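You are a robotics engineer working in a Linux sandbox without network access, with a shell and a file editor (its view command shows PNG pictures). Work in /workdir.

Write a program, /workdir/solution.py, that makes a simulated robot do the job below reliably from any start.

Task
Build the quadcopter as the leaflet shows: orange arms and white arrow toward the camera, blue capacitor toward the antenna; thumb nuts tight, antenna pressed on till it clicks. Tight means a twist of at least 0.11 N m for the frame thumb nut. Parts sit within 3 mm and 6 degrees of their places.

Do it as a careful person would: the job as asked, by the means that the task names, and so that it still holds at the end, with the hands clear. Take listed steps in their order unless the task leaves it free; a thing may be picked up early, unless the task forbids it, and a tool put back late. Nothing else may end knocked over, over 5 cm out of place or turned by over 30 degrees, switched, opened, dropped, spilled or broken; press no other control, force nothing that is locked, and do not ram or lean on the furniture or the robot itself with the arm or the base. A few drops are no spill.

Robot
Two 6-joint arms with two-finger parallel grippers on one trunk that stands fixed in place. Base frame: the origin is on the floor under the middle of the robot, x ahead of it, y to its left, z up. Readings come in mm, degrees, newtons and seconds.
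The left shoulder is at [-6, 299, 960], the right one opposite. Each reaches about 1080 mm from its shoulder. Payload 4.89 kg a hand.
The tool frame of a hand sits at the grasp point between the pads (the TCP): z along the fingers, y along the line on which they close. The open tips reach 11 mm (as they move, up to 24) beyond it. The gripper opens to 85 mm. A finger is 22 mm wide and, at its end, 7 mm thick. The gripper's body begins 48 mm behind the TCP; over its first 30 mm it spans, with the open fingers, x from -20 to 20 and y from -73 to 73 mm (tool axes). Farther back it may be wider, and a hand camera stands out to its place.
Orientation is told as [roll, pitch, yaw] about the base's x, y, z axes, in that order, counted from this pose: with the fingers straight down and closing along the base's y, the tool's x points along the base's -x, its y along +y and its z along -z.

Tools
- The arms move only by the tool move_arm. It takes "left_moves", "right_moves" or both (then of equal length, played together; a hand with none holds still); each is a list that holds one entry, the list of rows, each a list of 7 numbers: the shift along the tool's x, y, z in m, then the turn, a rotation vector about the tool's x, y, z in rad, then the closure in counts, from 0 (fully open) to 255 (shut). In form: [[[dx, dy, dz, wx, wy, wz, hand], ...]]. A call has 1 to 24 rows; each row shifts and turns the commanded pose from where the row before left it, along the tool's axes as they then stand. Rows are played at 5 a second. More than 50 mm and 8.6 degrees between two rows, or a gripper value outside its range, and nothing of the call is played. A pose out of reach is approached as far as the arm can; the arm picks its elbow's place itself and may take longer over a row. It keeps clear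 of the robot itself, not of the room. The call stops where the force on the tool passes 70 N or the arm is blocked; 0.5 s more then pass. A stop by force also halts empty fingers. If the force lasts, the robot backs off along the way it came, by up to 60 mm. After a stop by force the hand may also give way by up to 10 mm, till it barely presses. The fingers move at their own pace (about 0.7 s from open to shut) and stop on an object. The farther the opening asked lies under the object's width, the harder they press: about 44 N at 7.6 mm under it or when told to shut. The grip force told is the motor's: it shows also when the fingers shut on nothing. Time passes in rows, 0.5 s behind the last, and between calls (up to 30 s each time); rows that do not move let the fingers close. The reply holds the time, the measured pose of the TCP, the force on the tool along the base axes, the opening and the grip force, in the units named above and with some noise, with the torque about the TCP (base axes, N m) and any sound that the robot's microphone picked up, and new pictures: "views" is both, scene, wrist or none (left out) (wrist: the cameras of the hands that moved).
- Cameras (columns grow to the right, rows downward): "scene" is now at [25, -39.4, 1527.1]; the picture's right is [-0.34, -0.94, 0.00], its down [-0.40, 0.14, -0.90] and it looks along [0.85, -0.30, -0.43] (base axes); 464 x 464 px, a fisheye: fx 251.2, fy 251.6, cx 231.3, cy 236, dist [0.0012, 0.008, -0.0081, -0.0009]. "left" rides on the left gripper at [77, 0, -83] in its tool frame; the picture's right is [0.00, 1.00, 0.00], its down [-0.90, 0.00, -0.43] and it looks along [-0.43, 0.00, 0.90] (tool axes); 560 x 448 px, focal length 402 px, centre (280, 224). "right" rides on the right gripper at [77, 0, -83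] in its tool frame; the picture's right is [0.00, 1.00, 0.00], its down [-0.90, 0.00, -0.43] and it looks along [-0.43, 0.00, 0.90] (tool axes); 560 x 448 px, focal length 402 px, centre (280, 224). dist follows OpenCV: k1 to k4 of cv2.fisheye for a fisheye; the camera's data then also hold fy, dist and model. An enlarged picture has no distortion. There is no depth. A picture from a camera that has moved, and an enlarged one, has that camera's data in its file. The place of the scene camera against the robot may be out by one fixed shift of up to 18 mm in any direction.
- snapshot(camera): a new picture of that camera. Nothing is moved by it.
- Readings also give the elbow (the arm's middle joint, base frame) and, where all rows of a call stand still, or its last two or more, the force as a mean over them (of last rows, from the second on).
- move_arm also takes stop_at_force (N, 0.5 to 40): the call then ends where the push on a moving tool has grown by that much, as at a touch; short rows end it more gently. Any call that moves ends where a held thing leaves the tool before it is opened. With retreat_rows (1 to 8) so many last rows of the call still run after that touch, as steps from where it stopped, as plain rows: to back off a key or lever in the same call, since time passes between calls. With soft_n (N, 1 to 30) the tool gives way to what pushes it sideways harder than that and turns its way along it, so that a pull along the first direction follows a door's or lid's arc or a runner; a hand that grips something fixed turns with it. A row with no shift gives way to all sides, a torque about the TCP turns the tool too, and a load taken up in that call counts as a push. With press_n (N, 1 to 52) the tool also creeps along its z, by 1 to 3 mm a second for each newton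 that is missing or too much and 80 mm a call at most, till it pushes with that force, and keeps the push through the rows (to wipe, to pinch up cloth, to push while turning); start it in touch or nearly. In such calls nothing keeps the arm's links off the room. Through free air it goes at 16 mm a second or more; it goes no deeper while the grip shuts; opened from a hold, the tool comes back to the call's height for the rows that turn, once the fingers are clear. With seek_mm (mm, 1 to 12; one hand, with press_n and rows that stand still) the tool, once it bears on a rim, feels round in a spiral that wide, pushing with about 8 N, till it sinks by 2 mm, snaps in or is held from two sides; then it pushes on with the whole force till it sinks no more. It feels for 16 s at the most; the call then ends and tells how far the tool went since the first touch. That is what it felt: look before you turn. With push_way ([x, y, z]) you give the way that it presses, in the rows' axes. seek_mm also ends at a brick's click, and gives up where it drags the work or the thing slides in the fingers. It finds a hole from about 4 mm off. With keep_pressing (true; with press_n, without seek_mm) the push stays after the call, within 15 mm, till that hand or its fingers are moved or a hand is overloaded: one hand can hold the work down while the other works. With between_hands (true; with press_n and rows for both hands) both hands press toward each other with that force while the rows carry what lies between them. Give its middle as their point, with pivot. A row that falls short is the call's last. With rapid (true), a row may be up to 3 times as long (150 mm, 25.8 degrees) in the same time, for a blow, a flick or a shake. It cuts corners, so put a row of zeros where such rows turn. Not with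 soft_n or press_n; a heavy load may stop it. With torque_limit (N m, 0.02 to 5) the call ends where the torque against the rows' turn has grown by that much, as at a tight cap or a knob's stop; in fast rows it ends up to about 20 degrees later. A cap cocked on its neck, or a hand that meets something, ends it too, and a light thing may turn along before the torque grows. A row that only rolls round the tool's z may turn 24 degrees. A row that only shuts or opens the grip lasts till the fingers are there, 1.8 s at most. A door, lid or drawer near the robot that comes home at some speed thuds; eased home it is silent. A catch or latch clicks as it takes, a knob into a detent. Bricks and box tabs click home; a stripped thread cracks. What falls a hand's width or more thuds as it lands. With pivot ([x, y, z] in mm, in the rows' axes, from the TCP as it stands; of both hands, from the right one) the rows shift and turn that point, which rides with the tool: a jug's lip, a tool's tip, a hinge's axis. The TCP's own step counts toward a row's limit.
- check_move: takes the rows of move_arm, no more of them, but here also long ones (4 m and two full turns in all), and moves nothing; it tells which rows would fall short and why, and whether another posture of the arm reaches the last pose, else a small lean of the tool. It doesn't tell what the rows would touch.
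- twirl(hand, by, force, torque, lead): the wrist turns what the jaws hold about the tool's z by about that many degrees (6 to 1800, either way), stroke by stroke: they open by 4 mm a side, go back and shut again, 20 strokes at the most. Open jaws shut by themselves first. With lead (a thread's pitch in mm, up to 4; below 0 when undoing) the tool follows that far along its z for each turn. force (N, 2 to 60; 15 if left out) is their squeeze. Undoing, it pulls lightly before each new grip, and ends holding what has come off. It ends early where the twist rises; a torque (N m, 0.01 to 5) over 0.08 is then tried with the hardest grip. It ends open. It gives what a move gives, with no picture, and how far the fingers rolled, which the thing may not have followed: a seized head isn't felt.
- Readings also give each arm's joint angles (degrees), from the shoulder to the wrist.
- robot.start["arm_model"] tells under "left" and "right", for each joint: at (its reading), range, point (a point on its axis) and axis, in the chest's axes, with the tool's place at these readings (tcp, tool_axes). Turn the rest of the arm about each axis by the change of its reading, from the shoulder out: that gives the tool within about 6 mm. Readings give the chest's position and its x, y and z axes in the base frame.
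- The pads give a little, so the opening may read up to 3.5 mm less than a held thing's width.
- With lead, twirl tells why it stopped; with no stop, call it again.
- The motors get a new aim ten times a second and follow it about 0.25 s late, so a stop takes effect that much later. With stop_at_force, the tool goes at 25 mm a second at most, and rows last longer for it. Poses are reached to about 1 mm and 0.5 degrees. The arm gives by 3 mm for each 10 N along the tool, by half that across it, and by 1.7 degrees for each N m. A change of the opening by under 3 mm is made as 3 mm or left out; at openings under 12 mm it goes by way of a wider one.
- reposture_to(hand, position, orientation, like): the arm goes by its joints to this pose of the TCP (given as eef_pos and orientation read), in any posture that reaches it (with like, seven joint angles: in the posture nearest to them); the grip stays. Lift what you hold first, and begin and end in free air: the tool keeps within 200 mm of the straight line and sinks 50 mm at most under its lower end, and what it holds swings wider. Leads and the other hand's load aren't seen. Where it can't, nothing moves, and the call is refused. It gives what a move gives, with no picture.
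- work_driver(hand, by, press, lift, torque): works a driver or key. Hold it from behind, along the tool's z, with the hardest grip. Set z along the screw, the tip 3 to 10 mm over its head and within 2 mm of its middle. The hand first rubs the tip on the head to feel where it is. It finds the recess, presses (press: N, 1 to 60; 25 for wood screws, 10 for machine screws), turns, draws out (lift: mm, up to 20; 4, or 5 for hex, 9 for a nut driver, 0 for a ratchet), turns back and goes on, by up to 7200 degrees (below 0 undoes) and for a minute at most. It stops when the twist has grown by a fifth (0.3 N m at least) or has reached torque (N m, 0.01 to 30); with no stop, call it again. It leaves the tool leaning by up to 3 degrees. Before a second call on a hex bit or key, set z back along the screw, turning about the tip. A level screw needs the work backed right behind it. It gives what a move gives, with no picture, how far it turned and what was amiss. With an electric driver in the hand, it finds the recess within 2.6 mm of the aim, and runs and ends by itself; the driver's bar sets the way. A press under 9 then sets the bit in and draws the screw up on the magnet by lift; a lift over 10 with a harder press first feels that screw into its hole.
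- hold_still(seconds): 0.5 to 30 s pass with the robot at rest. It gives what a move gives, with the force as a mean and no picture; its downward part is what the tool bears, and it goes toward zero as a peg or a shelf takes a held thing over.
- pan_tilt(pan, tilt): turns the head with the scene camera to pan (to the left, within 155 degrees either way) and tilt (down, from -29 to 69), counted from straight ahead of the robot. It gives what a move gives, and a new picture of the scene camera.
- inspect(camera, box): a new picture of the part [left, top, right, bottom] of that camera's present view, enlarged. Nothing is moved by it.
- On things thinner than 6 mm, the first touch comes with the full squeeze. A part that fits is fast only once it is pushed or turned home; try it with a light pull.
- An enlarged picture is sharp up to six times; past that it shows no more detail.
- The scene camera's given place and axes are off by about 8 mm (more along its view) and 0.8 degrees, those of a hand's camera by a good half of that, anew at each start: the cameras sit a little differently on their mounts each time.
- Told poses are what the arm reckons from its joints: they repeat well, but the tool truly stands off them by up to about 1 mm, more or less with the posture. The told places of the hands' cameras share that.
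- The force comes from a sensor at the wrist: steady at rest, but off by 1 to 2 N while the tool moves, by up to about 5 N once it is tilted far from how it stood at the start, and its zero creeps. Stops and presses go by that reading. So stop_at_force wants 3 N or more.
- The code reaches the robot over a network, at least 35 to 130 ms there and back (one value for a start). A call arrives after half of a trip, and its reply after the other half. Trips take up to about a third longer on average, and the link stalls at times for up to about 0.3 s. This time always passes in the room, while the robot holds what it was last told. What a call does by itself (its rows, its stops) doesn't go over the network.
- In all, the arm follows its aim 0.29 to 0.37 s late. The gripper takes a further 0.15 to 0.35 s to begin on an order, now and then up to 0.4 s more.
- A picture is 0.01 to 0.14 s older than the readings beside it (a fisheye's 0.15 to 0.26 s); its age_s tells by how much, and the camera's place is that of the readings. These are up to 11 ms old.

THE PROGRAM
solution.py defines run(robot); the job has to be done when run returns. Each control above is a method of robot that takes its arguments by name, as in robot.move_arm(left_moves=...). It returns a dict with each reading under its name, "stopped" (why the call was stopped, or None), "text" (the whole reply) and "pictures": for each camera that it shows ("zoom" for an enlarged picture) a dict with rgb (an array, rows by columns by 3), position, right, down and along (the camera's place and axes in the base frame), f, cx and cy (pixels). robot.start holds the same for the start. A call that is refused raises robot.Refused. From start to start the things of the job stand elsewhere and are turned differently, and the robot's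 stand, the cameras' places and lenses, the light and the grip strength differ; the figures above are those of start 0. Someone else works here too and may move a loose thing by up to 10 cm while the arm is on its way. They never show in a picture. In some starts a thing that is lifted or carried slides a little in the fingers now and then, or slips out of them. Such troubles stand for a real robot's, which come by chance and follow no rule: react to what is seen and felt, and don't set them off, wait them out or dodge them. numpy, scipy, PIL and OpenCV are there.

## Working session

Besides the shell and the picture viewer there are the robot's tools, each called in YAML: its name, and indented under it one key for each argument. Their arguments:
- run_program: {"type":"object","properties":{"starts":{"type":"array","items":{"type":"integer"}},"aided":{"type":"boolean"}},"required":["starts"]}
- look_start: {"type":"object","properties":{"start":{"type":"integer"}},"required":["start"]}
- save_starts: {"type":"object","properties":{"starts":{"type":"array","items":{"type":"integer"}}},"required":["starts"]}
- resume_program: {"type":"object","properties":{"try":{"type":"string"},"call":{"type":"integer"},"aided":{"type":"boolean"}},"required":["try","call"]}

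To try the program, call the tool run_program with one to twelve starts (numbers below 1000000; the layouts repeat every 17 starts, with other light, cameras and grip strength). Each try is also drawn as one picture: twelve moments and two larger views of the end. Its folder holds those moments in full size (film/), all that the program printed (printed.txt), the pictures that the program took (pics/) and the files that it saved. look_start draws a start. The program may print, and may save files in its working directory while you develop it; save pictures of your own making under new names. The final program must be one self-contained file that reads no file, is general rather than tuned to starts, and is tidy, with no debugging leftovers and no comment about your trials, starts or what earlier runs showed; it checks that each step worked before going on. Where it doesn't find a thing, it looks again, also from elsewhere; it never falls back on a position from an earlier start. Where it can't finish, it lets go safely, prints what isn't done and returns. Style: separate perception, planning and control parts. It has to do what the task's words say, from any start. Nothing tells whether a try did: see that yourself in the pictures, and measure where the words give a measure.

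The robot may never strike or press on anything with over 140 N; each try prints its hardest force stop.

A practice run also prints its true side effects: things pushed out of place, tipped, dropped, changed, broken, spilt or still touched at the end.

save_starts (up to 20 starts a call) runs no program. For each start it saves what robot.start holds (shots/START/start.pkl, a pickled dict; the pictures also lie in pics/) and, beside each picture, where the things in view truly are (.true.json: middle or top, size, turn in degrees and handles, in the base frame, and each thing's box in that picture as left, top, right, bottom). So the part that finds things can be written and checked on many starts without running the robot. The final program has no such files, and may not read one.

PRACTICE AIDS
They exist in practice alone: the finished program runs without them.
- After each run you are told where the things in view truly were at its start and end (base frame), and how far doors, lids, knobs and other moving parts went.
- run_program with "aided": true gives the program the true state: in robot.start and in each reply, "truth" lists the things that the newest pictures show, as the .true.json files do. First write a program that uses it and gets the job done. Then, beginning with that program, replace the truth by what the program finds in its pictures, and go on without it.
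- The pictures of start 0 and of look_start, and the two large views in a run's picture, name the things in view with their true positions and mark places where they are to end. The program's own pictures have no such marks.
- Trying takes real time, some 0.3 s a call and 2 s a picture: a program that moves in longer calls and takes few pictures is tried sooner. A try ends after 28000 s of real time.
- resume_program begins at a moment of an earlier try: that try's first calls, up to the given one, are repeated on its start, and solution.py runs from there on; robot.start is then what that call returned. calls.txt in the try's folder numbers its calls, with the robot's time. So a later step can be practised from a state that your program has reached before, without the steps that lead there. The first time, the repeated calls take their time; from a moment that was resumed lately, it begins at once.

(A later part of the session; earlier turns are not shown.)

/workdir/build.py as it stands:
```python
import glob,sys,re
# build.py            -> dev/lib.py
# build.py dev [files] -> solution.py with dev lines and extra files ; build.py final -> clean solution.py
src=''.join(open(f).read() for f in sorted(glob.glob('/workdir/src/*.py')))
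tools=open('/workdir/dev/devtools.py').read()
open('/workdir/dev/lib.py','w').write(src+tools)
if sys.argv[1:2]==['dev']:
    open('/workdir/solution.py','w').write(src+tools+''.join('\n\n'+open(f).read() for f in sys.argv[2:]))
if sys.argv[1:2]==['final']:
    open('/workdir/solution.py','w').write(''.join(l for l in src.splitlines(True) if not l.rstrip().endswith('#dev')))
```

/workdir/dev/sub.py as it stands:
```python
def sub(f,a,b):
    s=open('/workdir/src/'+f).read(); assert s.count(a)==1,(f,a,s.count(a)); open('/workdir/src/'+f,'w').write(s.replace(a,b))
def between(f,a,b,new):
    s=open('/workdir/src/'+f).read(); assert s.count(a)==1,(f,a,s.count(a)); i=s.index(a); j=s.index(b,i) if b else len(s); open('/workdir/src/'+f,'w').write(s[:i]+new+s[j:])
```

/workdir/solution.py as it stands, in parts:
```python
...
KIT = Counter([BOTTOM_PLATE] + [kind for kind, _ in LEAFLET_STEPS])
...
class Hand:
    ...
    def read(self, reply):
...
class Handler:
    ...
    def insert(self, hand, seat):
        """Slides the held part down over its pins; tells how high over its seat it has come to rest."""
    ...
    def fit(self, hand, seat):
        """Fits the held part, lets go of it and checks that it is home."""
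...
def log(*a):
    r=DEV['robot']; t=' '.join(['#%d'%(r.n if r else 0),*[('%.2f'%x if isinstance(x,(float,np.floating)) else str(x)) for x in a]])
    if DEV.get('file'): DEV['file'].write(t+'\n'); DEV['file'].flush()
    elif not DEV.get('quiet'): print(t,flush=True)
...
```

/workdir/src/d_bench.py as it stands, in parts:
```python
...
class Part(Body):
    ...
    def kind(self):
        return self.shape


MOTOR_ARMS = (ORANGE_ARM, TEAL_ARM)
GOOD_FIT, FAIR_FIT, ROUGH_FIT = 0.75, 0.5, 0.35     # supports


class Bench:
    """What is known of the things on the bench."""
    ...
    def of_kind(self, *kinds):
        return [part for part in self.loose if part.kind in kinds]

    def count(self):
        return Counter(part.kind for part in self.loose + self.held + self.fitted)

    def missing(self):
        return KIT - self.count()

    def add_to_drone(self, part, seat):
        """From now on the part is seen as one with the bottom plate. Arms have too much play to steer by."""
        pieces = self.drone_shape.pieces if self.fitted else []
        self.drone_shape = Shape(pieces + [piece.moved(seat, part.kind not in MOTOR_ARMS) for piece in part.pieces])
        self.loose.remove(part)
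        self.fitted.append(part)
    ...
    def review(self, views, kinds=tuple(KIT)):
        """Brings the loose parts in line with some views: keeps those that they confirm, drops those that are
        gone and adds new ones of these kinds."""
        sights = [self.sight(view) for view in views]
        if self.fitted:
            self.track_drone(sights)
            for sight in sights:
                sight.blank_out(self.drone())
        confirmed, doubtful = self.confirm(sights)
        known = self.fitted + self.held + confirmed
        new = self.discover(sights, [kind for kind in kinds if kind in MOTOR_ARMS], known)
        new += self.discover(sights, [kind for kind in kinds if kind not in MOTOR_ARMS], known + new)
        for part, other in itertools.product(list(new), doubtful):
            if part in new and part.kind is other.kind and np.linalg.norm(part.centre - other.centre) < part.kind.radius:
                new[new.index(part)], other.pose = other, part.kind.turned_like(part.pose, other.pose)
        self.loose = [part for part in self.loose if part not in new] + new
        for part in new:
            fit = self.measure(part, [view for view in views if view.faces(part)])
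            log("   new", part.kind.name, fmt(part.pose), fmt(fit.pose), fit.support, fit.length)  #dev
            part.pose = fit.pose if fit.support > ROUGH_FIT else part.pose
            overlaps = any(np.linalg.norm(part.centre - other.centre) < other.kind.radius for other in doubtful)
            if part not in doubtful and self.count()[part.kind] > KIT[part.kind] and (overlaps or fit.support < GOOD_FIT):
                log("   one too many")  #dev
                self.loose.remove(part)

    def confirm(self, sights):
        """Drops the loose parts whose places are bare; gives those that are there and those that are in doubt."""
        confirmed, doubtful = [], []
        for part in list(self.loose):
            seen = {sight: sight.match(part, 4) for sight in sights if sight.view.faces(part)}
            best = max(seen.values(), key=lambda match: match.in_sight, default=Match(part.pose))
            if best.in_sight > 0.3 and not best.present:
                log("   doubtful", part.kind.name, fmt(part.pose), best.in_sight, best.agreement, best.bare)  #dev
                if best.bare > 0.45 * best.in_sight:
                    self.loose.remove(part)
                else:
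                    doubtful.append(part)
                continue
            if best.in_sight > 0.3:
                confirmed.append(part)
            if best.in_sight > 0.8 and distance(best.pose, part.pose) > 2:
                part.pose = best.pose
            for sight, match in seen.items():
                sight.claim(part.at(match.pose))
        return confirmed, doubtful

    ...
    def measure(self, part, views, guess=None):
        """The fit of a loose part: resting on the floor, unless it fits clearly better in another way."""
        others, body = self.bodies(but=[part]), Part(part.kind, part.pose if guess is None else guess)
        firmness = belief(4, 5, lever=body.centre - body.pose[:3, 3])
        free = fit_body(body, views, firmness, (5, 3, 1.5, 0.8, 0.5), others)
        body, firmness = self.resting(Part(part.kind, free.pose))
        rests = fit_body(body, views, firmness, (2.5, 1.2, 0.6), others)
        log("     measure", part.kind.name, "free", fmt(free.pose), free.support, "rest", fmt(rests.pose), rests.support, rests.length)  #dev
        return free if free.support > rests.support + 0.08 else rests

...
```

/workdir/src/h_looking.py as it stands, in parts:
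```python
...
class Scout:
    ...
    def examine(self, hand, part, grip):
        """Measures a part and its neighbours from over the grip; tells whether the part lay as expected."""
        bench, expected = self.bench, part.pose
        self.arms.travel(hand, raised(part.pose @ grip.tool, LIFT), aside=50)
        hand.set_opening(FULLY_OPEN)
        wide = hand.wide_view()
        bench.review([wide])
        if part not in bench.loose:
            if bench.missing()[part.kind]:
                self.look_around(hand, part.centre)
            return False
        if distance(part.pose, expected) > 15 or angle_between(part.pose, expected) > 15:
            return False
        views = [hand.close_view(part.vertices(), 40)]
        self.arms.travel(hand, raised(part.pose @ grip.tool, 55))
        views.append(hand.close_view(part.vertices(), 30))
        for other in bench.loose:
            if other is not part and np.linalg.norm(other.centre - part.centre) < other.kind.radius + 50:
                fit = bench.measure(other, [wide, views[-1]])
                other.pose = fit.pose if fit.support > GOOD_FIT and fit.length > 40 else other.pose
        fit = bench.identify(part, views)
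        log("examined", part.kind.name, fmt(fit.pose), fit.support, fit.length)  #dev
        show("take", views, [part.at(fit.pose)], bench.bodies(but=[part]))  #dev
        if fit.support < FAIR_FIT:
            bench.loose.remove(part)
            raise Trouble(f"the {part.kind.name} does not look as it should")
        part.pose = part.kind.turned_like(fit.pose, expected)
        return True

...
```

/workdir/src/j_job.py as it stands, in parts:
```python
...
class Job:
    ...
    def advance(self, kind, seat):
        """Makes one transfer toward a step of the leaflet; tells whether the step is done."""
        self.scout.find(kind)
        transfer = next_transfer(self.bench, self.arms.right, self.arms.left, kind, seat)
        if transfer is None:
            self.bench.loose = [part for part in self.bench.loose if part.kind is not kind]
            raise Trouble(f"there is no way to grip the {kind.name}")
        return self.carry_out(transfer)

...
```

```bash
cd /workdir; tail -60 runs/023_start4/log.txt | cut -c1-220
```

```text
#276 plan antenna left False 0.14 (854.29 127.81 743.86 y-14.16 l0.05) (800.00 130.00 744.00 y-15.00 l0.00) grip [0.00 0.00 -77.51 | 0.00 0.00 0.00] 5.00
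#280      measure standoff free (989.04 112.27 748.50 y0.45 l2.66) 0.45 rest (989.50 111.81 740.00 y0.42 l0.00) 0.00 0.00
#280    new standoff (983.37 116.71 740.00 y0.00 l0.00) (989.04 112.27 748.50 y0.45 l2.66) 0.45 15.00
#280    one too many
#283      measure antenna free (855.05 127.66 745.34 y-11.56 l0.28) 0.87 rest (855.30 127.58 744.32 y-12.18 l0.08) 0.90 238.39
#283 examined antenna (855.30 127.58 744.32 y-12.18 l0.08) 0.90 238.39
#285  down [0.43 -0.20 -0.70 | -0.18 0.12 0.02] [ 0.8 -0.4  0. ]
#286  shut 17.20 [0.43 -0.19 -0.20 | -0.18 0.12 0.02] [ 0.5 -0.7 -0.1]
#288  held [-0.68 -0.39 0.58 | -0.19 0.02 0.00] 0.96 114.05
#290  held [-0.20 0.10 0.42 | -0.07 0.01 -0.01] 0.95 108.56
#293  set True [0.43 -0.15 0.71 | 0.42 0.01 -0.03] [ 0.6 -0.6  0.5]
#295 plan nose camera left False 9.23 (991.17 110.67 739.84 y-108.47 l0.01) (737.88 -16.33 744.00 y-60.00 l0.00) grip [-4.20 -11.93 -29.66 | -23.51 -23.51 -87.75] 5.00
#298      measure standoff free (998.81 92.70 746.78 y170.67 l89.94) 0.50 rest (1001.30 91.33 745.50 y89.58 l90.00) 1.00 6.45
#298    new standoff (996.83 92.04 745.50 y106.50 l90.00) (1001.30 91.33 745.50 y89.58 l90.00) 1.00 6.45
#301      measure standoff free (1001.27 91.59 745.30 y-74.32 l90.06) 0.50 rest (1001.34 91.08 745.50 y150.58 l90.00) 0.67 5.84
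#301      measure nose camera free (992.74 109.79 739.90 y-109.06 l0.87) 0.71 rest (992.92 109.92 739.94 y-109.06 l0.10) 0.65 269.90
#301      measure nose camera free (992.72 109.80 739.92 y-109.09 l0.84) 0.72 rest (992.92 109.92 739.93 y-109.05 l0.10) 0.64 268.36
#301      measure nose camera free (989.18 98.04 747.45 y-139.31 l83.55) 0.20 rest (987.45 97.98 750.02 y-35.76 l90.00) 0.18 59.49
#301      measure nose camera free (979.80 114.63 752.00 y-110.56 l84.90) 0.46 rest (978.38 115.02 755.78 y-106.98 l90.00) 0.34 111.12
#301      measure nose camera free (981.01 117.86 751.74 y51.67 l85.57) 0.22 rest (980.82 117.84 755.84 y52.49 l90.00) 0.23 73.68
#301 examined nose camera (992.92 109.92 739.94 y-109.06 l0.10) 0.65 269.90
#301 TROUBLE there is no way to grip the nose camera
#305    doubtful standoff (1001.30 91.33 745.50 y89.58 l90.00) 1.00 0.36 0.01
#305      measure nose camera free (993.42 109.26 738.09 y-109.56 l2.51) 0.91 rest (992.13 110.26 739.97 y-108.40 l0.02) 0.85 123.00
#305    new nose camera (992.46 110.40 740.00 y-108.00 l0.00) (992.13 110.26 739.97 y-108.40 l0.02) 0.85 123.00
#305      measure standoff free (983.80 118.53 740.12 y-0.58 l1.23) 0.37 rest (983.28 118.75 740.00 y-1.21 l0.00) 0.33 9.00
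#305    new standoff (982.98 115.70 740.00 y0.00 l0.00) (983.28 118.75 740.00 y-1.21 l0.00) 0.33 9.00
#305    one too many
#305 TROUBLE there is no way to grip the nose camera
#309    doubtful standoff (1001.30 91.33 745.50 y89.58 l90.00) 1.00 0.36 0.02
#309      measure nose camera free (994.06 110.08 736.91 y-109.23 l0.46) 0.89 rest (991.54 110.77 739.98 y-109.04 l0.00) 0.87 123.00
#309    new nose camera (991.84 110.77 740.00 y-106.50 l0.00) (991.54 110.77 739.98 y-109.04 l0.00) 0.87 123.00
#309      measure standoff free (981.78 113.07 739.45 y0.03 l0.88) 0.33 rest (981.12 112.78 740.00 y0.10 l0.00) 0.29 6.00
#309    new standoff (983.09 115.15 740.00 y0.00 l0.00) (981.12 112.78 740.00 y0.10 l0.00) 0.29 6.00
#309    one too many
#309 TROUBLE there is no way to grip the nose camera
#313    doubtful standoff (1001.30 91.33 745.50 y89.58 l90.00) 1.00 0.37 0.05
#313      measure nose camera free (994.68 110.19 736.63 y-108.98 l1.66) 0.86 rest (991.81 111.27 739.98 y-108.55 l0.01) 0.87 120.00
#313    new nose camera (992.10 111.75 740.00 y-108.00 l0.00) (991.81 111.27 739.98 y-108.55 l0.01) 0.87 120.00
#313      measure standoff free (982.47 118.79 739.52 y0.06 l0.66) 0.33 rest (981.13 119.35 740.00 y0.18 l0.00) 0.33 6.00
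#313    new standoff (982.61 116.70 740.00 y0.00 l0.00) (981.13 119.35 740.00 y0.18 l0.00) 0.33 6.00
#313    one too many
#313 TROUBLE there is no way to grip the nose camera
#317    doubtful standoff (1001.30 91.33 745.50 y89.58 l90.00) 1.00 0.38 0.04
#317      measure nose camera free (994.71 110.46 736.38 y-109.24 l1.02) 0.82 rest (991.33 111.56 739.97 y-109.04 l0.01) 0.87 105.00
#317    new nose camera (991.23 111.96 740.00 y-105.00 l0.00) (991.33 111.56 739.97 y-109.04 l0.01) 0.87 105.00
#317      measure standoff free (984.13 117.87 737.15 y-0.01 l7.69) 0.40 rest (980.40 119.81 740.00 y-0.11 l0.00) 0.33 6.00
#317    new standoff (983.03 115.88 740.00 y0.00 l0.00) (980.40 119.81 740.00 y-0.11 l0.00) 0.33 6.00
#317    one too many
#317 TROUBLE there is no way to grip the nose camera
#344    doubtful standoff (1001.30 91.33 745.50 y89.58 l90.00) 1.00 0.28 0.05
#344      measure nose camera free (991.68 110.55 739.04 y-109.91 l1.02) 0.70 rest (991.77 110.38 739.90 y-109.61 l0.01) 0.70 267.00
#344    new nose camera (992.34 110.70 740.00 y-109.50 l0.00) (991.77 110.38 739.90 y-109.61 l0.01) 0.70 267.00
#344 TROUBLE there is no way to grip the nose camera
#372      measure nose camera free (993.19 111.27 738.49 y-108.56 l0.96) 0.71 rest (992.18 111.16 739.71 y-108.57 l0.00) 0.66 330.00
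#372    new nose camera (990.82 112.15 740.00 y-108.00 l0.00) (992.18 111.16 739.71 y-108.57 l0.00) 0.66 330.00
#372 TROUBLE there is no way to grip the nose camera
#400      measure nose camera free (991.29 110.62 739.36 y-108.03 l0.45) 0.78 rest (991.08 110.74 739.87 y-108.18 l0.01) 0.79 216.00
#400    new nose camera (990.03 110.49 740.00 y-106.50 l0.00) (991.08 110.74 739.87 y-108.18 l0.01) 0.79 216.00
#400 TROUBLE there is no way to grip the nose camera
```

```bash
cd /workdir; cat dev/m.py; ls runs/023_start4 | grep o030; ls runs/023_start4/pics | sed -n 1,400p | grep -E "^(29|30)" ; python3 dev/m.py 023_start4 2 1 'o0301*jpg'
```

```text
import sys,glob,cv2,numpy as np
# m.py run cols scale patterns...
d=glob.glob('/workdir/runs/%s*'%sys.argv[1])[0]; cols=int(sys.argv[2]); sc=float(sys.argv[3])
fs=[f for p in sys.argv[4:] for f in sorted(glob.glob(d+'/'+p))]
ims=[]
for f in fs:
    i=cv2.imread(f)
    if f.endswith('png') and 'scene' not in f and 'film' not in f: i=i[::-1,::-1].copy()
    i=cv2.resize(i,None,fx=sc,fy=sc,interpolation=cv2.INTER_AREA); cv2.putText(i,f.split('/')[-1][:-4],(3,14),0,0.5,(0,255,255),1); ims.append(i)
h=max(i.shape[0] for i in ims); w=max(i.shape[1] for i in ims); cols=min(cols,len(ims))
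W=np.zeros((h*((len(ims)+cols-1)//cols),w*cols,3),np.uint8)
for k,i in enumerate(ims): W[k//cols*h:k//cols*h+i.shape[0],k%cols*w:k%cols*w+i.shape[1]]=i
cv2.imwrite('/workdir/pics/a.png',W); print(len(ims),W.shape)
o0301_take0.jpg
o0301_take1.jpg
291_zoom.json
291_zoom.png
297_zoom.json
297_zoom.png
299_zoom.json
299_zoom.png
304_zoom.json
304_zoom.png
2 (448, 1120, 3)
```

View /workdir/pics/a.png

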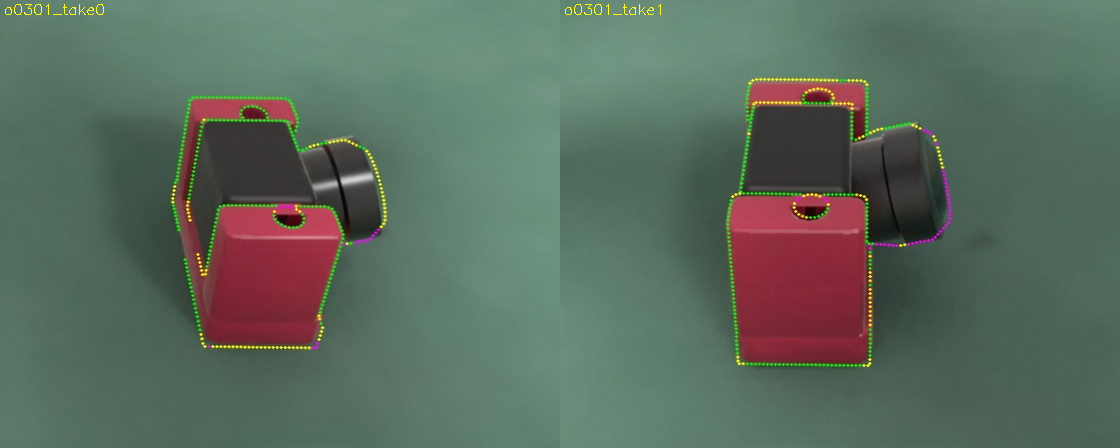

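```bash
cd /workdir; sed -n 88,135p runs/023_start1/log.txt | cut -c1-200; echo ......; sed -n 245,285p runs/023_start1/log.txt | cut -c1-200
```

```text
#92  drone (879.74 -300.42 739.99 y89.67 l0.02) 0.87 312.04
#92  held [-0.89 -0.12 1.34 | -0.04 1.71 -0.03] 0.76 156.88
#96  hover drone [0.03 0.19 -0.03 | -0.01 0.02 0.08] 0.80 281.33 part [-0.05 0.05 -0.10 | -0.01 -0.06 -0.02] 0.79 119.20
#102    lined up 5 [ 0.59 -0.34]
#105  insert orange motor arm 0 True at -0.50 [0.01 -0.25 -0.54 | -0.14 -0.11 0.06] [0.8 0.2 0.5]
#108  seated orange motor arm [0.45 0.48 -0.47 | 0.14 0.27 -0.25] 0.92 151.43 drone (879.84 -300.16 739.91 y89.60 l0.06) 0.84 300.77
#108 === step 2 orange motor arm
#108 plan orange motor arm right False 7.96 (938.24 43.04 755.34 y-87.01 l0.20) (781.05 -121.05 741.92 y-45.00 l5.40) grip [-105.00 -6.18 -35.63 | -11.77 -11.77 -89.44] 5.00
#114      measure teal motor arm free (888.04 40.32 755.15 y-87.20 l0.50) 0.85 rest (888.03 40.41 755.13 y-87.11 l0.04) 0.84 488.02
#114      measure teal motor arm free (987.93 45.61 754.88 y-86.94 l0.02) 0.94 rest (987.88 45.58 754.92 y-86.98 l0.02) 0.94 699.09
#114      measure orange motor arm free (937.88 42.95 755.10 y-87.04 l0.26) 0.89 rest (937.89 42.97 755.07 y-87.03 l0.03) 0.89 645.88
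#114 examined orange motor arm (937.89 42.97 755.07 y-87.03 l0.03) 0.89 645.88
#116  down [-0.29 0.90 0.04 | -0.18 0.01 -0.04] [0.  0.9 0.6]
#117  shut 28.00 [-0.37 0.90 -0.25 | -0.18 0.01 -0.04] [0.1 0.9 0.7]
#119  held [-0.09 -0.25 0.28 | -0.03 0.07 0.05] 0.92 241.60
#120 TROUBLE the right arm did not get there (stopped in row 4 (right hand): the held thing left the tool; the commanded pose is now the measured one)
#125      measure orange motor arm free (939.33 44.96 752.29 y-86.44 l3.99) 0.84 rest (938.61 43.92 753.92 y-87.49 l0.57) 0.81 237.00
#125    new orange motor arm (937.14 44.10 755.00 y-87.00 l0.00) (938.61 43.92 753.92 y-87.49 l0.57) 0.81 237.00
#125      measure standoff free (834.44 80.47 744.06 y0.02 l0.21) 0.11 rest (832.96 78.76 744.00 y0.02 l0.01) 0.33 15.00
#125    new standoff (832.90 80.80 744.00 y0.00 l0.00) (832.96 78.76 744.00 y0.02 l0.01) 0.33 15.00
#125    one too many
#125 plan orange motor arm right False 7.99 (938.61 43.92 753.92 y-87.49 l0.57) (781.05 -121.05 741.92 y-45.00 l5.40) grip [-105.00 -6.18 -35.63 | -11.77 -11.77 -89.44] 5.00
#131      measure teal motor arm free (888.13 40.22 755.01 y-87.22 l0.37) 0.85 rest (888.12 40.27 754.99 y-87.17 l0.04) 0.86 493.38
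#131      measure teal motor arm free (987.98 45.47 754.80 y-86.93 l0.10) 0.92 rest (987.90 45.42 754.88 y-87.04 l0.04) 0.93 694.34
#131      measure orange motor arm free (938.31 43.51 754.99 y-87.30 l0.13) 0.88 rest (938.31 43.52 754.98 y-87.29 l0.02) 0.88 642.33
#131 examined orange motor arm (938.31 43.52 754.98 y-87.29 l0.02) 0.88 642.33
#133  down [0.10 0.40 0.37 | 0.11 -0.10 -0.28] [0.4 0.2 0.2]
#134  shut 28.00 [0.02 0.40 0.08 | 0.11 -0.10 -0.28] [0.3 0.3 0.8]
#136  held [-0.20 0.09 0.59 | -0.16 -0.04 -0.01] 0.90 232.08
#138  held [0.79 0.07 -0.45 | 0.23 -0.57 0.16] 0.91 245.91
#138    doubtful teal motor arm (987.90 45.42 754.88 y-87.04 l0.04) 0.68 0.35 0.20
#141  set True [-0.54 -0.28 -0.11 | 0.08 -0.02 0.03] [0.4 0.  1.3]
#143 plan orange motor arm right True 0.44 (781.70 -120.84 742.07 y-45.05 l5.47) (901.06 -268.30 750.90 y44.60 l0.06) grip [-48.00 0.00 -21.58 | 0.00 0.00 0.00] 5.00
#149      measure orange motor arm free (781.08 -121.24 742.48 y-44.85 l5.42) 0.85 rest (781.03 -121.34 742.43 y-44.88 l5.13) 0.86 639.56
#149 examined orange motor arm (781.03 -121.34 742.43 y-44.88 l5.13) 0.86 639.56
#151  down [-0.13 0.14 -0.21 | 0.03 0.13 0.02] [0.7 0.7 0.3]
#152  shut 12.50 [-0.14 0.14 -0.31 | 0.03 0.13 0.12] [0.3 0.3 0.5]
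#154  held [-0.46 -0.22 0.29 | 0.05 0.62 0.05] 0.91 192.77
#156  drone (879.95 -300.38 739.94 y89.60 l0.03) 0.97 317.67
#156  held [0.01 -0.08 -0.06 | 0.08 -0.12 0.04] 0.95 177.08
#160  hover drone [-0.02 0.03 0.04 | 0.01 -0.00 0.02] 0.89 296.33 part [0.05 0.06 0.07 | 0.00 0.04 -0.07] 0.93 137.20
#161    lined up 0 [ 0.37 -0.05]
#164  insert orange motor arm 0 True at 0.61 [0.17 0.34 0.81 | -0.38 0.19 -0.13] [0.9 0.  1.3]
#167  seated orange motor arm [-0.12 -0.28 0.03 | -0.24 -0.02 -0.26] 0.89 146.45 drone (880.04 -300.44 740.02 y89.63 l0.04) 0.89 315.19
#167 === step 3 teal motor arm
#167 plan teal motor arm right False 5.51 (888.12 40.27 754.99 y-87.17 l0.04) (781.05 -121.05 741.92 y-45.00 l5.40) grip [-60.29 0.00 -21.29 | 0.00 30.00 0.00] 5.00
#174      measure teal motor arm free (988.02 45.36 755.35 y-87.11 l1.06) 0.89 rest (987.99 45.36 755.28 y-86.99 l0.14) 0.88 459.69
#174      measure teal motor arm free (888.18 40.32 755.43 y-87.05 l0.70) 0.88 rest (888.15 40.31 755.49 y-87.09 l0.27) 0.89 696.12
......
#377  hover drone [0.17 0.15 0.01 | -0.00 0.00 0.13] 1.00 48.13 part [-0.05 -0.08 0.35 | -0.01 -0.38 -0.01] 0.66 105.88
#378    lined up 0 [-0.07  0.34]
#381  insert nose camera 0 True at 1.86 [-0.19 0.36 2.02 | 0.05 0.19 -0.06] [ 0.6  1.4 -0.3]
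#384  seated nose camera [-0.41 0.23 0.37 | -0.05 0.47 0.17] 0.82 144.63 drone (879.42 -300.95 740.08 y89.56 l0.14) 0.95 606.70
#384 === step 9 standoff
#384 plan standoff right True 1.32 (825.52 -677.95 744.03 y-29.13 l0.01) (858.69 -268.75 758.55 y-75.44 l0.14) grip [0.00 0.00 -37.59 | 0.00 0.00 0.00] 5.00
#390      measure top plate free (915.54 -688.42 753.26 y-0.05 l0.39) 0.74 rest (919.36 -690.00 743.77 y0.70 l0.03) 0.14 108.26
#390      measure standoff free (783.84 -708.27 738.19 y-2.56 l2.40) 1.00 rest (783.91 -707.75 740.01 y-5.05 l0.02) 1.00 70.73
#390      measure standoff free (825.93 -677.71 743.32 y-33.98 l1.01) 0.97 rest (825.89 -677.71 743.87 y-37.46 l0.04) 0.92 107.76
#390 examined standoff (825.89 -677.71 743.87 y-37.46 l0.04) 0.92 107.76
#393  down [-0.41 -0.14 0.09 | 0.23 0.17 -0.16] [ 0.8 -0.1  0.2]
#394  shut 10.90 [-0.41 -0.14 0.19 | 0.23 0.17 -0.16] [0.8 0.1 0.3]
#395 TROUBLE the right arm did not get there (stopped in row 5 (right hand): the held thing left the tool; the commanded pose is now the measured one)
#400      measure standoff free (825.63 -678.41 743.30 y-0.07 l0.83) 1.00 rest (825.65 -678.23 744.00 y-0.61 l0.01) 1.00 36.00
#400    new standoff (826.27 -678.31 744.00 y0.00 l0.00) (825.65 -678.23 744.00 y-0.61 l0.01) 1.00 36.00
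#400 plan standoff right True 1.32 (816.53 -439.70 740.14 y-9.51 l0.01) (858.69 -268.75 758.55 y-75.44 l0.14) grip [0.00 0.00 -37.59 | 0.00 0.00 0.00] 5.00
#406      measure thumb nut free (840.87 -475.58 744.09 y-0.82 l0.66) 1.00 rest (840.98 -475.67 744.03 y-1.48 l0.00) 0.99 112.26
#406      measure standoff free (816.41 -439.60 740.12 y-8.91 l0.97) 0.98 rest (816.66 -439.69 740.06 y-11.96 l0.07) 0.92 107.08
#406 examined standoff (816.66 -439.69 740.06 y-11.96 l0.07) 0.92 107.08
#408  down [-0.22 -0.06 0.08 | -0.21 -0.07 -0.36] [0.6 0.2 0.1]
#409  shut 9.90 [-0.20 0.04 0.18 | -0.21 -0.07 -0.36] [ 0.3  0.1 -0.1]
#411  held [-0.16 -0.20 -0.39 | 0.00 0.11 0.00] 1.00 23.20
#413  drone (879.40 -301.08 740.08 y89.62 l0.02) 0.93 761.34
#413  held [-0.10 0.00 -0.09 | 0.01 0.02 -0.00] 1.00 19.73
#417  hover drone [0.13 0.25 -0.08 | -0.03 0.02 0.07] 0.91 393.01 part [0.19 -0.05 -0.01 | -0.02 0.01 -0.00] 1.00 15.95
#418    lined up 0 [-0.33 -0.1 ]
#421  insert standoff 0 True at 0.05 [-0.09 0.08 0.08 | 0.20 0.15 0.15] [0.8 0.1 1.3]
#424  seated standoff [-0.37 0.08 0.86 | -0.06 0.34 -0.05] 0.83 44.04 drone (879.65 -301.28 740.00 y89.81 l0.04) 0.90 501.11
#424 === step 10 standoff
#424 plan standoff right True 1.27 (825.65 -678.23 744.00 y-30.61 l0.01) (900.75 -269.34 758.49 y59.81 l0.04) grip [0.00 0.00 -37.59 | 0.00 0.00 0.00] 5.00
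#430      measure top plate free (915.41 -688.47 753.66 y-0.32 l0.31) 0.74 rest (912.76 -688.57 743.88 y-3.11 l0.04) 0.06 45.14
#430      measure standoff free (783.80 -707.88 739.54 y-5.25 l1.18) 0.96 rest (783.86 -707.89 740.01 y-4.89 l0.01) 1.00 71.31
#430      measure standoff free (825.55 -677.89 744.49 y-31.14 l0.96) 1.00 rest (825.80 -678.17 744.17 y-31.00 l0.07) 1.00 115.85
#430 examined standoff (825.80 -678.17 744.17 y-31.00 l0.07) 1.00 115.85
#432  down [0.42 -0.14 -0.21 | 0.01 0.23 -0.30] [ 0.2 -0.2  0.2]
#433  shut 10.40 [0.48 -0.06 -0.11 | 0.01 0.23 -0.30] [ 0.5 -0.2  0.1]
#435  held [-0.03 -0.10 -0.32 | 0.09 0.10 -0.00] 0.95 26.07
#437  drone (879.69 -300.93 740.20 y89.77 l0.06) 0.87 869.17
#437  held [0.30 -0.03 0.05 | 0.01 0.00 0.00] 1.00 22.30
#441  hover drone [-0.00 0.14 -0.14 | 0.01 0.04 0.17] 0.79 353.81 part [-0.15 0.09 -0.10 | 0.04 0.01 -0.00] 0.93 23.21
#443    lined up 1 [-0.09  0.35]
```

```bash
cd /workdir; sed -n 385,425p runs/023_start1/log.txt | cut -c1-200; echo ......; sed -n 335,375p runs/023_start7/log.txt | cut -c1-200
```

```text
#662   stroke 492  3.36 [-1.1  0.5  3.4] 0.01 17.30
#665   stroke 823  2.56 [-1.  -0.5  2.3] 0.01 18.40
#668   stroke 1153  1.96 [0.  0.4 2.3] 0.01 17.90
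#671   stroke 1483  0.46 [-1.3 -0.3  3.1] 0.00 17.30
#674   stroke 1813  1.36 [-1.2  0.8  3.6] 0.01 17.90
#677   stroke 2143  -0.44 [-0.2  0.7  4.1] 0.01 17.90
#680   stroke 2181 stopped in row 5 (right hand): the torque grew by the amount asked; th -0.34 [0.1 0.6 0.1] -0.10 16.80
#688   tighten [0.   0.08 0.11 0.15 0.17 0.21] 0.00 -0.14 [-2.   0.   5.6] 17.30
#691 === step 17 thumb nut
#691 plan thumb nut right False 8.51 (1032.42 -547.73 740.04 y2.13 l0.00) (845.00 -575.00 744.02 y-30.00 l0.00) grip [2.47 0.00 -27.84 | 0.00 -24.00 0.00] 5.00
#697      measure thumb nut free (1031.94 -547.67 740.80 y3.84 l1.02) 0.97 rest (1032.55 -547.69 740.28 y8.51 l0.01) 0.97 108.06
#697 examined thumb nut (1032.55 -547.69 740.28 y8.51 l0.01) 0.97 108.06
#697 plan thumb nut right False 8.83 (1032.55 -547.69 740.28 y173.51 l0.01) (845.00 -560.00 744.02 y-60.00 l0.00) grip [-2.47 0.00 -30.84 | 0.00 24.00 0.00] 5.00
#704      measure thumb nut free (1030.27 -546.94 739.24 y175.38 l9.62) 0.67 rest (1031.95 -547.49 739.93 y174.67 l0.01) 0.55 83.03
#704      measure thumb nut free (1030.41 -547.35 739.26 y178.77 l8.40) 0.70 rest (1032.05 -547.51 739.96 y178.65 l0.01) 0.56 83.78
#704 examined thumb nut (1030.41 -547.35 739.26 y178.77 l8.40) 0.70 100.95
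#704 TROUBLE there is no way to grip the thumb nut
#709      measure thumb nut free (1031.79 -547.57 741.21 y-0.60 l0.96) 0.89 rest (1032.50 -547.70 740.03 y-1.54 l0.00) 0.89 51.00
#709    new thumb nut (1032.85 -548.04 740.02 y0.00 l0.00) (1032.50 -547.70 740.03 y-1.54 l0.00) 0.89 51.00
#709 plan thumb nut right False 8.51 (1032.50 -547.70 740.03 y-1.54 l0.00) (845.00 -545.00 744.02 y-15.00 l0.00) grip [2.47 0.00 -30.84 | 0.00 -24.00 0.00] 5.00
#715      measure thumb nut free (1032.71 -547.82 740.14 y0.51 l1.09) 0.98 rest (1032.94 -547.82 740.04 y1.61 l0.01) 0.99 112.92
#715 examined thumb nut (1032.94 -547.82 740.04 y1.61 l0.01) 0.99 112.92
#718  down [-0.42 0.06 -0.01 | 0.04 -0.01 0.10] [-0.7  1.2  0.1]
#719  shut 17.30 [-0.37 -0.04 0.08 | 0.04 -0.01 0.10] [-0.7  1.3  0.2]
#721  held [0.17 -0.18 -0.10 | -0.02 0.02 0.03] 1.00 51.40
#723  held [-0.14 -0.08 -0.07 | 0.03 0.02 -0.00] 1.00 52.35
#726  set True [-0.88 -0.19 0.25 | -0.04 -0.06 -0.08] [-0.7  1.2  0.7]
#728 plan thumb nut right True 0.00 (845.86 -545.42 744.15 y-14.91 l0.06) (858.08 -332.04 788.93 y-1.49 l0.06) grip [0.00 0.00 -27.52 | 0.00 0.00 0.00] 5.00
#734      measure thumb nut free (845.79 -545.52 743.88 y-16.08 l0.13) 0.95 rest (845.75 -545.48 743.99 y-17.34 l0.00) 0.95 141.99
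#734 examined thumb nut (845.75 -545.48 743.99 y-17.34 l0.00) 0.95 141.99
#736  down [0.16 0.04 -0.06 | -0.00 0.00 -0.24] [-0.3  0.1  0.6]
#737  shut 17.30 [0.26 0.01 -0.06 | -0.00 0.00 -0.24] [ 0.  -0.3  1. ]
#739  held [-0.27 -0.16 0.07 | -0.02 0.02 0.01] 0.98 51.76
#741  drone (879.72 -300.81 740.08 y87.86 l0.04) 0.88 996.87
#741  held [0.01 0.11 0.03 | 0.07 0.00 -0.02] 1.00 39.45
#745  hover drone [0.04 -0.08 -0.12 | -0.11 -0.01 0.27] 0.81 518.64 part [-0.00 0.02 0.02 | -0.01 0.00 0.01] 0.96 49.64
#747    lined up 1 [-0.12 -0.39]
#750  insert thumb nut 0 True at 4.25 [0.11 -0.04 4.31 | -0.34 0.08 -0.28] [ 0.  -1.   0.7]
#751   stroke 166  2.99 [-1.3  0.   5. ] 0.03 17.30
#754   stroke 496  3.19 [-0.4  0.2  2.8] 0.02 17.90
#757   stroke 826  2.49 [-0.4 -0.6  3.1] 0.01 18.40
......
#555  insert thumb nut 0 True at 3.20 [-0.70 0.23 3.18 | -0.06 0.09 -0.08] [0.1 0.1 0.3]
#556   stroke 169  2.43 [-1.4 -1.1  4.1] 0.04 18.50
#559   stroke 499  1.43 [-0.3 -0.9  3. ] 0.02 17.80
#562   stroke 828  1.73 [-0.6 -0.5  1.8] 0.02 17.10
#565   stroke 1158  1.03 [-0.5  0.   2.3] 0.03 17.80
#568   stroke 1488  0.23 [-0.9 -0.4  2.3] 0.02 18.50
#571   stroke 1818  -0.77 [-2.2 -3.7  3. ] 0.03 17.10
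#574   stroke 2148  -1.17 [-0.2 -0.9  3.2] 0.05 17.10
#577   stroke 2175 stopped in row 4 (right hand): the torque grew by the amount asked; th -0.07 [ 0.9 -0.7 -0.2] -0.03 17.10
#589   tighten [0.   0.05 0.07 0.08 0.08 0.14 0.1  0.15 0.18 0.2 ] 0.01 -0.47 [-2.3 -2.   5.7] 17.10
#592 === step 16 thumb nut
#592 plan thumb nut right True 0.00 (895.65 -425.09 740.17 y-5.08 l0.01) (719.52 -221.71 789.40 y-0.15 l0.06) grip [0.00 0.00 -27.52 | 0.00 0.00 0.00] 5.00
#598      measure thumb nut free (895.62 -425.19 740.89 y-7.57 l0.52) 0.98 rest (895.88 -425.23 740.25 y-7.88 l0.01) 0.96 142.56
#598 examined thumb nut (895.88 -425.23 740.25 y-7.88 l0.01) 0.96 142.56
#600  down [0.20 0.39 -0.43 | 0.39 0.10 -0.28] [-0.4 -0.3 -0.1]
#601  shut 0.00 [0.19 0.29 -0.33 | 0.39 0.10 0.22] [-0.1 -0.5  0. ]
#602 TROUBLE the fingers did not close on the thumb nut
#606    doubtful thumb nut (895.88 -425.23 740.25 y-7.88 l0.01) 1.00 0.00 0.98
#606      measure thumb nut free (944.68 -432.36 741.69 y0.48 l0.54) 0.87 rest (945.62 -432.44 740.03 y1.19 l0.00) 0.91 63.00
#606    new thumb nut (946.27 -432.65 740.02 y0.00 l0.00) (945.62 -432.44 740.03 y1.19 l0.00) 0.91 63.00
#606 plan thumb nut right True 0.16 (945.62 -432.44 740.03 y-13.81 l0.00) (719.52 -221.71 789.40 y-0.15 l0.06) grip [0.00 0.00 -27.52 | 0.00 0.00 0.00] 5.00
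#612      measure thumb nut free (945.41 -432.40 740.57 y-12.39 l0.30) 0.98 rest (945.60 -432.34 740.14 y-12.02 l0.00) 0.96 143.78
#612 examined thumb nut (945.60 -432.34 740.14 y-12.02 l0.00) 0.96 143.78
#614  down [-0.04 -0.16 -1.00 | 0.10 0.30 0.28] [-0.4  0.   0. ]
#615  shut 17.80 [-0.06 -0.26 -1.00 | 0.10 0.30 -0.22] [-0.3 -0.3 -0.1]
#617  held [-0.77 -0.02 -0.11 | 0.06 0.02 0.00] 0.94 53.11
#619  drone (739.71 -189.48 740.22 y-90.03 l0.04) 0.89 935.65
#619  held [-0.01 0.13 0.00 | 0.10 0.01 0.00] 1.00 51.77
#623  hover drone [-0.07 0.34 -0.03 | 0.02 0.01 -0.18] 0.89 564.57 part [-0.06 -0.15 -0.00 | -0.01 0.01 0.00] 0.96 52.64
#625    lined up 1 [ 0.04 -0.34]
#628  insert thumb nut 0 True at 3.39 [0.03 -0.21 3.40 | 0.03 0.23 -0.32] [ 0.1 -0.1  0.3]
#629   stroke 159  2.99 [ 1.5 -1.4  3.4] 0.02 17.10
#632   stroke 489  1.99 [ 1.5 -1.7  2.2] 0.03 18.50
#635   stroke 819  1.79 [-1.4 -1.2  4. ] 0.03 17.80
#638   stroke 1149  1.09 [-0.4 -0.7  2.4] 0.03 16.80
#641   stroke 1478  0.09 [-0.8 -1.   2.1] 0.03 17.80
#644   stroke 1808  -0.31 [-1.  -0.8  2. ] 0.02 17.80
#647   stroke 2138  -0.01 [-1.6  0.   4.5] 0.02 16.80
#650   stroke 2167 stopped in row 5 (right hand): the torque grew by the amount asked; th -0.41 [ 0.7 -0.2  0.1] -0.03 17.10
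#663   tighten [0.   0.05 0.03 0.06 0.08 0.08 0.1  0.16 0.16 0.18 0.23] 0.00 -0.71 [-2.1 -0.6  5.8] 17.10
#666 === step 17 thumb nut
```

```bash
cd /workdir; for r in runs/02[0-3]_start* runs/019_* runs/018_*; do grep -A1 "   new " $r/log.txt | awk -v r=$r '/   new /{if(l)print l; l=r" "$0; next} /one too many/{print l" TOOMANY"; l=""} END{if(l)print l}' ; done | python3 -c "
import sys,re
rows=[]
for l in sys.stdin:
    m=re.search(r'new ([a-z ]+) \(.*\) (\S+) (\S+)( TOOMANY)?$',l.strip())
    if m and (float(m.group(3))<32 or float(m.group(2))<0.45): print(l.strip()[5:170])
" | head -70
```

```text
022_start0 #168    new teal motor arm (929.68 96.57 755.00 y-132.00 l0.00) (932.19 92.99 754.83 y-134.95 l0.10) 0.34 96.00
022_start0 #178    new teal motor arm (928.10 96.19 755.00 y-133.50 l0.00) (930.18 95.28 754.67 y-135.26 l0.19) 0.41 114.00
022_start0 #188    new teal motor arm (930.45 94.76 755.00 y-135.00 l0.00) (926.26 97.74 756.85 y-132.43 l1.00) 0.44 123.00
022_start0 #191    new standoff (824.83 127.47 744.00 y0.00 l0.00) (826.12 128.66 744.00 y-0.13 l0.00) 0.41 13.42
022_start0 #208    new teal motor arm (930.57 94.91 755.00 y-135.00 l0.00) (929.15 95.10 757.37 y-135.00 l1.29) 0.44 126.00
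022_start0 #218    new teal motor arm (930.75 94.76 755.00 y-135.00 l0.00) (926.63 97.73 756.85 y-132.49 l1.00) 0.41 114.00
022_start0 #228    new teal motor arm (930.86 94.90 755.00 y-135.00 l0.00) (929.58 95.24 757.26 y-135.02 l1.23) 0.40 114.00
022_start1 #24    new bottom plate (917.46 -285.29 740.00 y169.50 l0.00) (924.48 -285.00 730.92 y168.30 l0.83) 0.44 690.00
022_start1 #201    new teal motor arm (960.80 40.52 745.92 y-112.50 l5.40) (957.05 41.27 755.02 y-111.36 l0.01) 0.41 117.00
022_start1 #204    new teal motor arm (962.81 44.25 745.92 y-112.50 l5.40) (965.34 43.35 750.31 y-115.30 l3.03) 0.33 134.55
022_start1 #204    new standoff (848.69 98.59 749.50 y-121.50 l90.00) (849.57 99.22 749.50 y-125.69 l90.00) 1.00 31.74
022_start1 #224    new teal motor arm (962.69 44.71 745.92 y-112.50 l5.40) (960.49 45.27 750.42 y-112.18 l2.50) 0.37 139.79
022_start1 #224    new standoff (849.86 98.30 749.50 y54.00 l90.00) (849.92 99.47 749.50 y-125.96 l90.00) 0.92 31.17
022_start1 #234    new standoff (848.82 98.08 749.50 y-123.00 l90.00) (849.77 99.36 749.60 y-124.34 l89.19) 1.00 31.43
022_start1 #241    new teal motor arm (964.01 43.50 745.92 y-114.00 l5.40) (964.49 43.50 752.65 y-113.75 l1.29) 0.41 161.90
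022_start1 #241    new standoff (849.60 98.00 749.50 y-124.50 l90.00) (849.76 99.22 749.81 y-124.72 l89.66) 1.00 31.43
022_start1 #251    new teal motor arm (962.68 43.87 745.92 y-112.50 l5.40) (962.29 44.38 750.31 y-113.91 l3.02) 0.36 135.98
022_start1 #251    new standoff (849.44 98.68 749.50 y55.50 l90.00) (849.65 99.40 749.50 y-125.49 l90.00) 0.92 31.72
022_start1 #261    new teal motor arm (963.05 44.62 745.92 y-112.50 l5.40) (964.09 43.92 749.78 y-114.07 l3.30) 0.15 59.40
022_start1 #261    new standoff (849.66 98.42 749.50 y55.50 l90.00) (849.94 99.59 749.50 y-125.78 l90.00) 0.92 31.09
022_start4 #24    new orange motor arm (850.01 45.93 745.92 y-91.50 l5.40) (849.23 46.53 748.34 y-89.48 l7.72) 0.34 303.00
022_start4 #24    new teal motor arm (902.84 45.05 745.92 y-93.00 l5.40) (901.05 45.79 748.98 y-89.79 l0.88) 0.41 348.00
022_start4 #24    new teal motor arm (793.60 44.14 745.92 y-91.50 l5.40) (790.80 47.27 754.51 y-90.16 l0.79) 0.36 399.00
022_start4 #24    new orange motor arm (746.03 44.42 745.92 y-91.50 l5.40) (743.60 46.13 756.56 y-89.80 l0.82) 0.41 384.00
022_start7 #24    new bottom plate (792.54 -195.23 740.00 y-151.50 l0.00) (791.14 -192.91 740.02 y-150.79 l0.33) 0.40 753.00
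023_start0 #106    new standoff (802.25 131.15 744.00 y0.00 l0.00) (802.25 131.15 744.00 y0.00 l0.00) 0.00 0.00 TOOMANY
023_start0 #112    new antenna (874.30 131.17 750.34 y178.50 l87.50) (874.30 131.17 750.34 y178.50 l87.50) 0.00 0.00 TOOMANY
023_start1 #24    new bottom plate (917.11 -285.25 740.00 y169.50 l0.00) (924.41 -285.03 730.73 y168.31 l0.65) 0.40 627.00
023_start1 #125    new standoff (832.90 80.80 744.00 y0.00 l0.00) (832.96 78.76 744.00 y0.02 l0.01) 0.33 15.00 TOOMANY
023_start1 #363    new standoff (833.19 82.46 744.00 y0.00 l0.00) (826.84 79.30 744.00 y0.29 l0.00) 0.38 15.03 TOOMANY
023_start4 #24    new teal motor arm (902.41 45.11 745.92 y-94.50 l5.40) (900.89 46.63 748.98 y-95.81 l3.79) 0.28 234.00
023_start4 #24    new orange motor arm (849.79 45.24 745.92 y-91.50 l5.40) (849.61 45.65 752.12 y-90.48 l1.56) 0.22 198.00
023_start4 #24    new teal motor arm (792.95 44.45 745.92 y-91.50 l5.40) (789.92 47.07 759.62 y-89.64 l2.46) 0.35 414.00
023_start4 #24    new orange motor arm (746.17 37.12 745.92 y-91.50 l5.40) (745.02 40.57 749.81 y-90.74 l3.31) 0.33 324.00
023_start4 #158    new standoff (986.50 111.43 740.00 y0.00 l0.00) (986.50 111.43 740.00 y0.00 l0.00) 0.00 0.00 TOOMANY
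023_start4 #280    new standoff (983.37 116.71 740.00 y0.00 l0.00) (989.04 112.27 748.50 y0.45 l2.66) 0.45 15.00 TOOMANY
023_start4 #298    new standoff (996.83 92.04 745.50 y106.50 l90.00) (1001.30 91.33 745.50 y89.58 l90.00) 1.00 6.45
023_start4 #305    new standoff (982.98 115.70 740.00 y0.00 l0.00) (983.28 118.75 740.00 y-1.21 l0.00) 0.33 9.00 TOOMANY
023_start4 #309    new standoff (983.09 115.15 740.00 y0.00 l0.00) (981.12 112.78 740.00 y0.10 l0.00) 0.29 6.00 TOOMANY
023_start4 #313    new standoff (982.61 116.70 740.00 y0.00 l0.00) (981.13 119.35 740.00 y0.18 l0.00) 0.33 6.00 TOOMANY
023_start4 #317    new standoff (983.03 115.88 740.00 y0.00 l0.00) (980.40 119.81 740.00 y-0.11 l0.00) 0.33 6.00 TOOMANY
023_start7 #24    new bottom plate (792.65 -195.18 740.00 y-151.50 l0.00) (791.04 -192.76 739.91 y-150.63 l0.29) 0.42 783.00
019_start2 #24    new bottom plate (845.22 -199.40 740.00 y154.50 l0.00) (844.84 -199.00 740.16 y153.80 l0.11) 0.38 702.00
019_start3 #249    new standoff (818.26 -390.51 749.50 y0.00 l90.00) (818.26 -390.55 749.50 y179.60 l90.00) 1.00 25.24
019_start3 #263    new standoff (819.54 -391.65 749.50 y-175.50 l90.00) (820.59 -390.36 749.50 y179.16 l90.00) 1.00 17.04
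019_start3 #308    new standoff (827.34 -389.76 749.50 y1.50 l90.00) (827.34 -389.76 749.50 y1.51 l90.00) 0.00 0.00
019_start3 #318    new standoff (826.51 -390.50 749.50 y3.00 l90.00) (826.51 -390.50 749.50 y3.00 l90.00) 0.00 0.00
019_start4 #24    new orange motor arm (846.36 45.81 755.00 y-90.00 l0.00) (843.96 46.49 759.88 y-88.84 l2.62) 0.29 261.00
019_start4 #24    new teal motor arm (896.56 45.76 755.00 y-90.00 l0.00) (890.80 46.47 760.26 y-88.86 l2.81) 0.41 363.00
019_start4 #24    new teal motor arm (793.81 44.18 745.92 y-91.50 l5.40) (789.67 48.05 763.59 y-90.32 l5.07) 0.43 474.00
019_start4 #24    new orange motor arm (744.07 45.71 755.00 y-90.00 l0.00) (743.78 46.78 755.51 y-90.00 l0.22) 0.44 426.00
019_start5 #24    new teal motor arm (902.07 37.70 745.92 y-90.00 l5.40) (894.28 40.12 758.15 y-84.96 l1.65) 0.32 285.00
019_start5 #24    new orange motor arm (848.79 35.08 745.92 y-87.00 l5.40) (848.12 34.75 748.45 y-87.59 l4.05) 0.30 276.00
019_start5 #24    new teal motor arm (788.24 29.70 745.92 y-87.00 l5.40) (785.05 34.33 757.12 y-85.82 l0.61) 0.25 291.00
019_start5 #24    new orange motor arm (694.85 -18.56 745.92 y-55.50 l5.40) (694.88 -18.61 751.87 y-55.79 l2.17) 0.30 198.00
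```

```bash
cd /workdir; cat > /tmp/e1.py <<'EOF'
import sys; sys.path.insert(0,'/workdir/dev')
from sub import *
between('d_bench.py','''            overlaps = any(np.linalg.norm(part.centre - other.centre) < other.kind.radius for other in doubtful)''','''    def confirm(self''','''            if part not in doubtful and self.is_phantom(part, fit, doubtful):
                log("   one too many")  #dev
                self.loose.remove(part)

    def is_phantom(self, part, fit, doubtful):
        """Whether a newly found part is more likely a patch of colour on something else."""
        if self.count()[part.kind] > KIT[part.kind]:
            return fit.support < GOOD_FIT or fit.length < 25 or any(part.near(other) for other in doubtful)
        return fit.length < 20 and any(part.near(other) for other in self.loose if other is not part)

''')
sub('d_bench.py','''        return self.shape


MOTOR_ARMS''','''        return self.shape

    def near(self, other, margin=0.0):
        """Whether its middle lies within the span of the other part."""
        return np.linalg.norm(self.centre - other.centre) < other.kind.radius + margin


MOTOR_ARMS''')
sub('d_bench.py','''if part in new and part.kind is other.kind and np.linalg.norm(part.centre - other.centre) < part.kind.radius:''','''if part in new and part.kind is other.kind and part.near(other):''')
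sub('d_bench.py','''                if best.bare > 0.45 * best.in_sight:''','''                if best.bare > 0.45 * best.in_sight or self.count()[part.kind] > KIT[part.kind]:''')
sub('d_bench.py','''        return free if free.support > rests.support + 0.08 else rests''','''        margin = 0.08 if free.support > GOOD_FIT or part.kind.perch or part.kind.foot else 0.2
        return free if free.support > rests.support + margin else rests''')
sub('d_bench.py','''    def missing(self):
        return KIT - self.count()
''','''    def missing(self):
        return KIT - self.count()

    def forget(self, kind):
        """Drops the loose parts of this kind and their neighbours, so that they are looked for afresh."""
        parts = self.of_kind(kind)
        self.loose = [other for other in self.loose if not any(part.near(other, 40) for part in parts)]
''')
sub('j_job.py','''            self.bench.loose = [part for part in self.bench.loose if part.kind is not kind]
''','''            self.bench.forget(kind)
''')
sub('h_looking.py','''if other is not part and np.linalg.norm(other.centre - part.centre) < other.kind.radius + 50:''','''if other is not part and part.near(other, 50):''')
EOF
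python3 /tmp/e1.py && python3 build.py dev && python3 -c "import ast;ast.parse(open('solution.py').read())"
```

```text
(no output)
```

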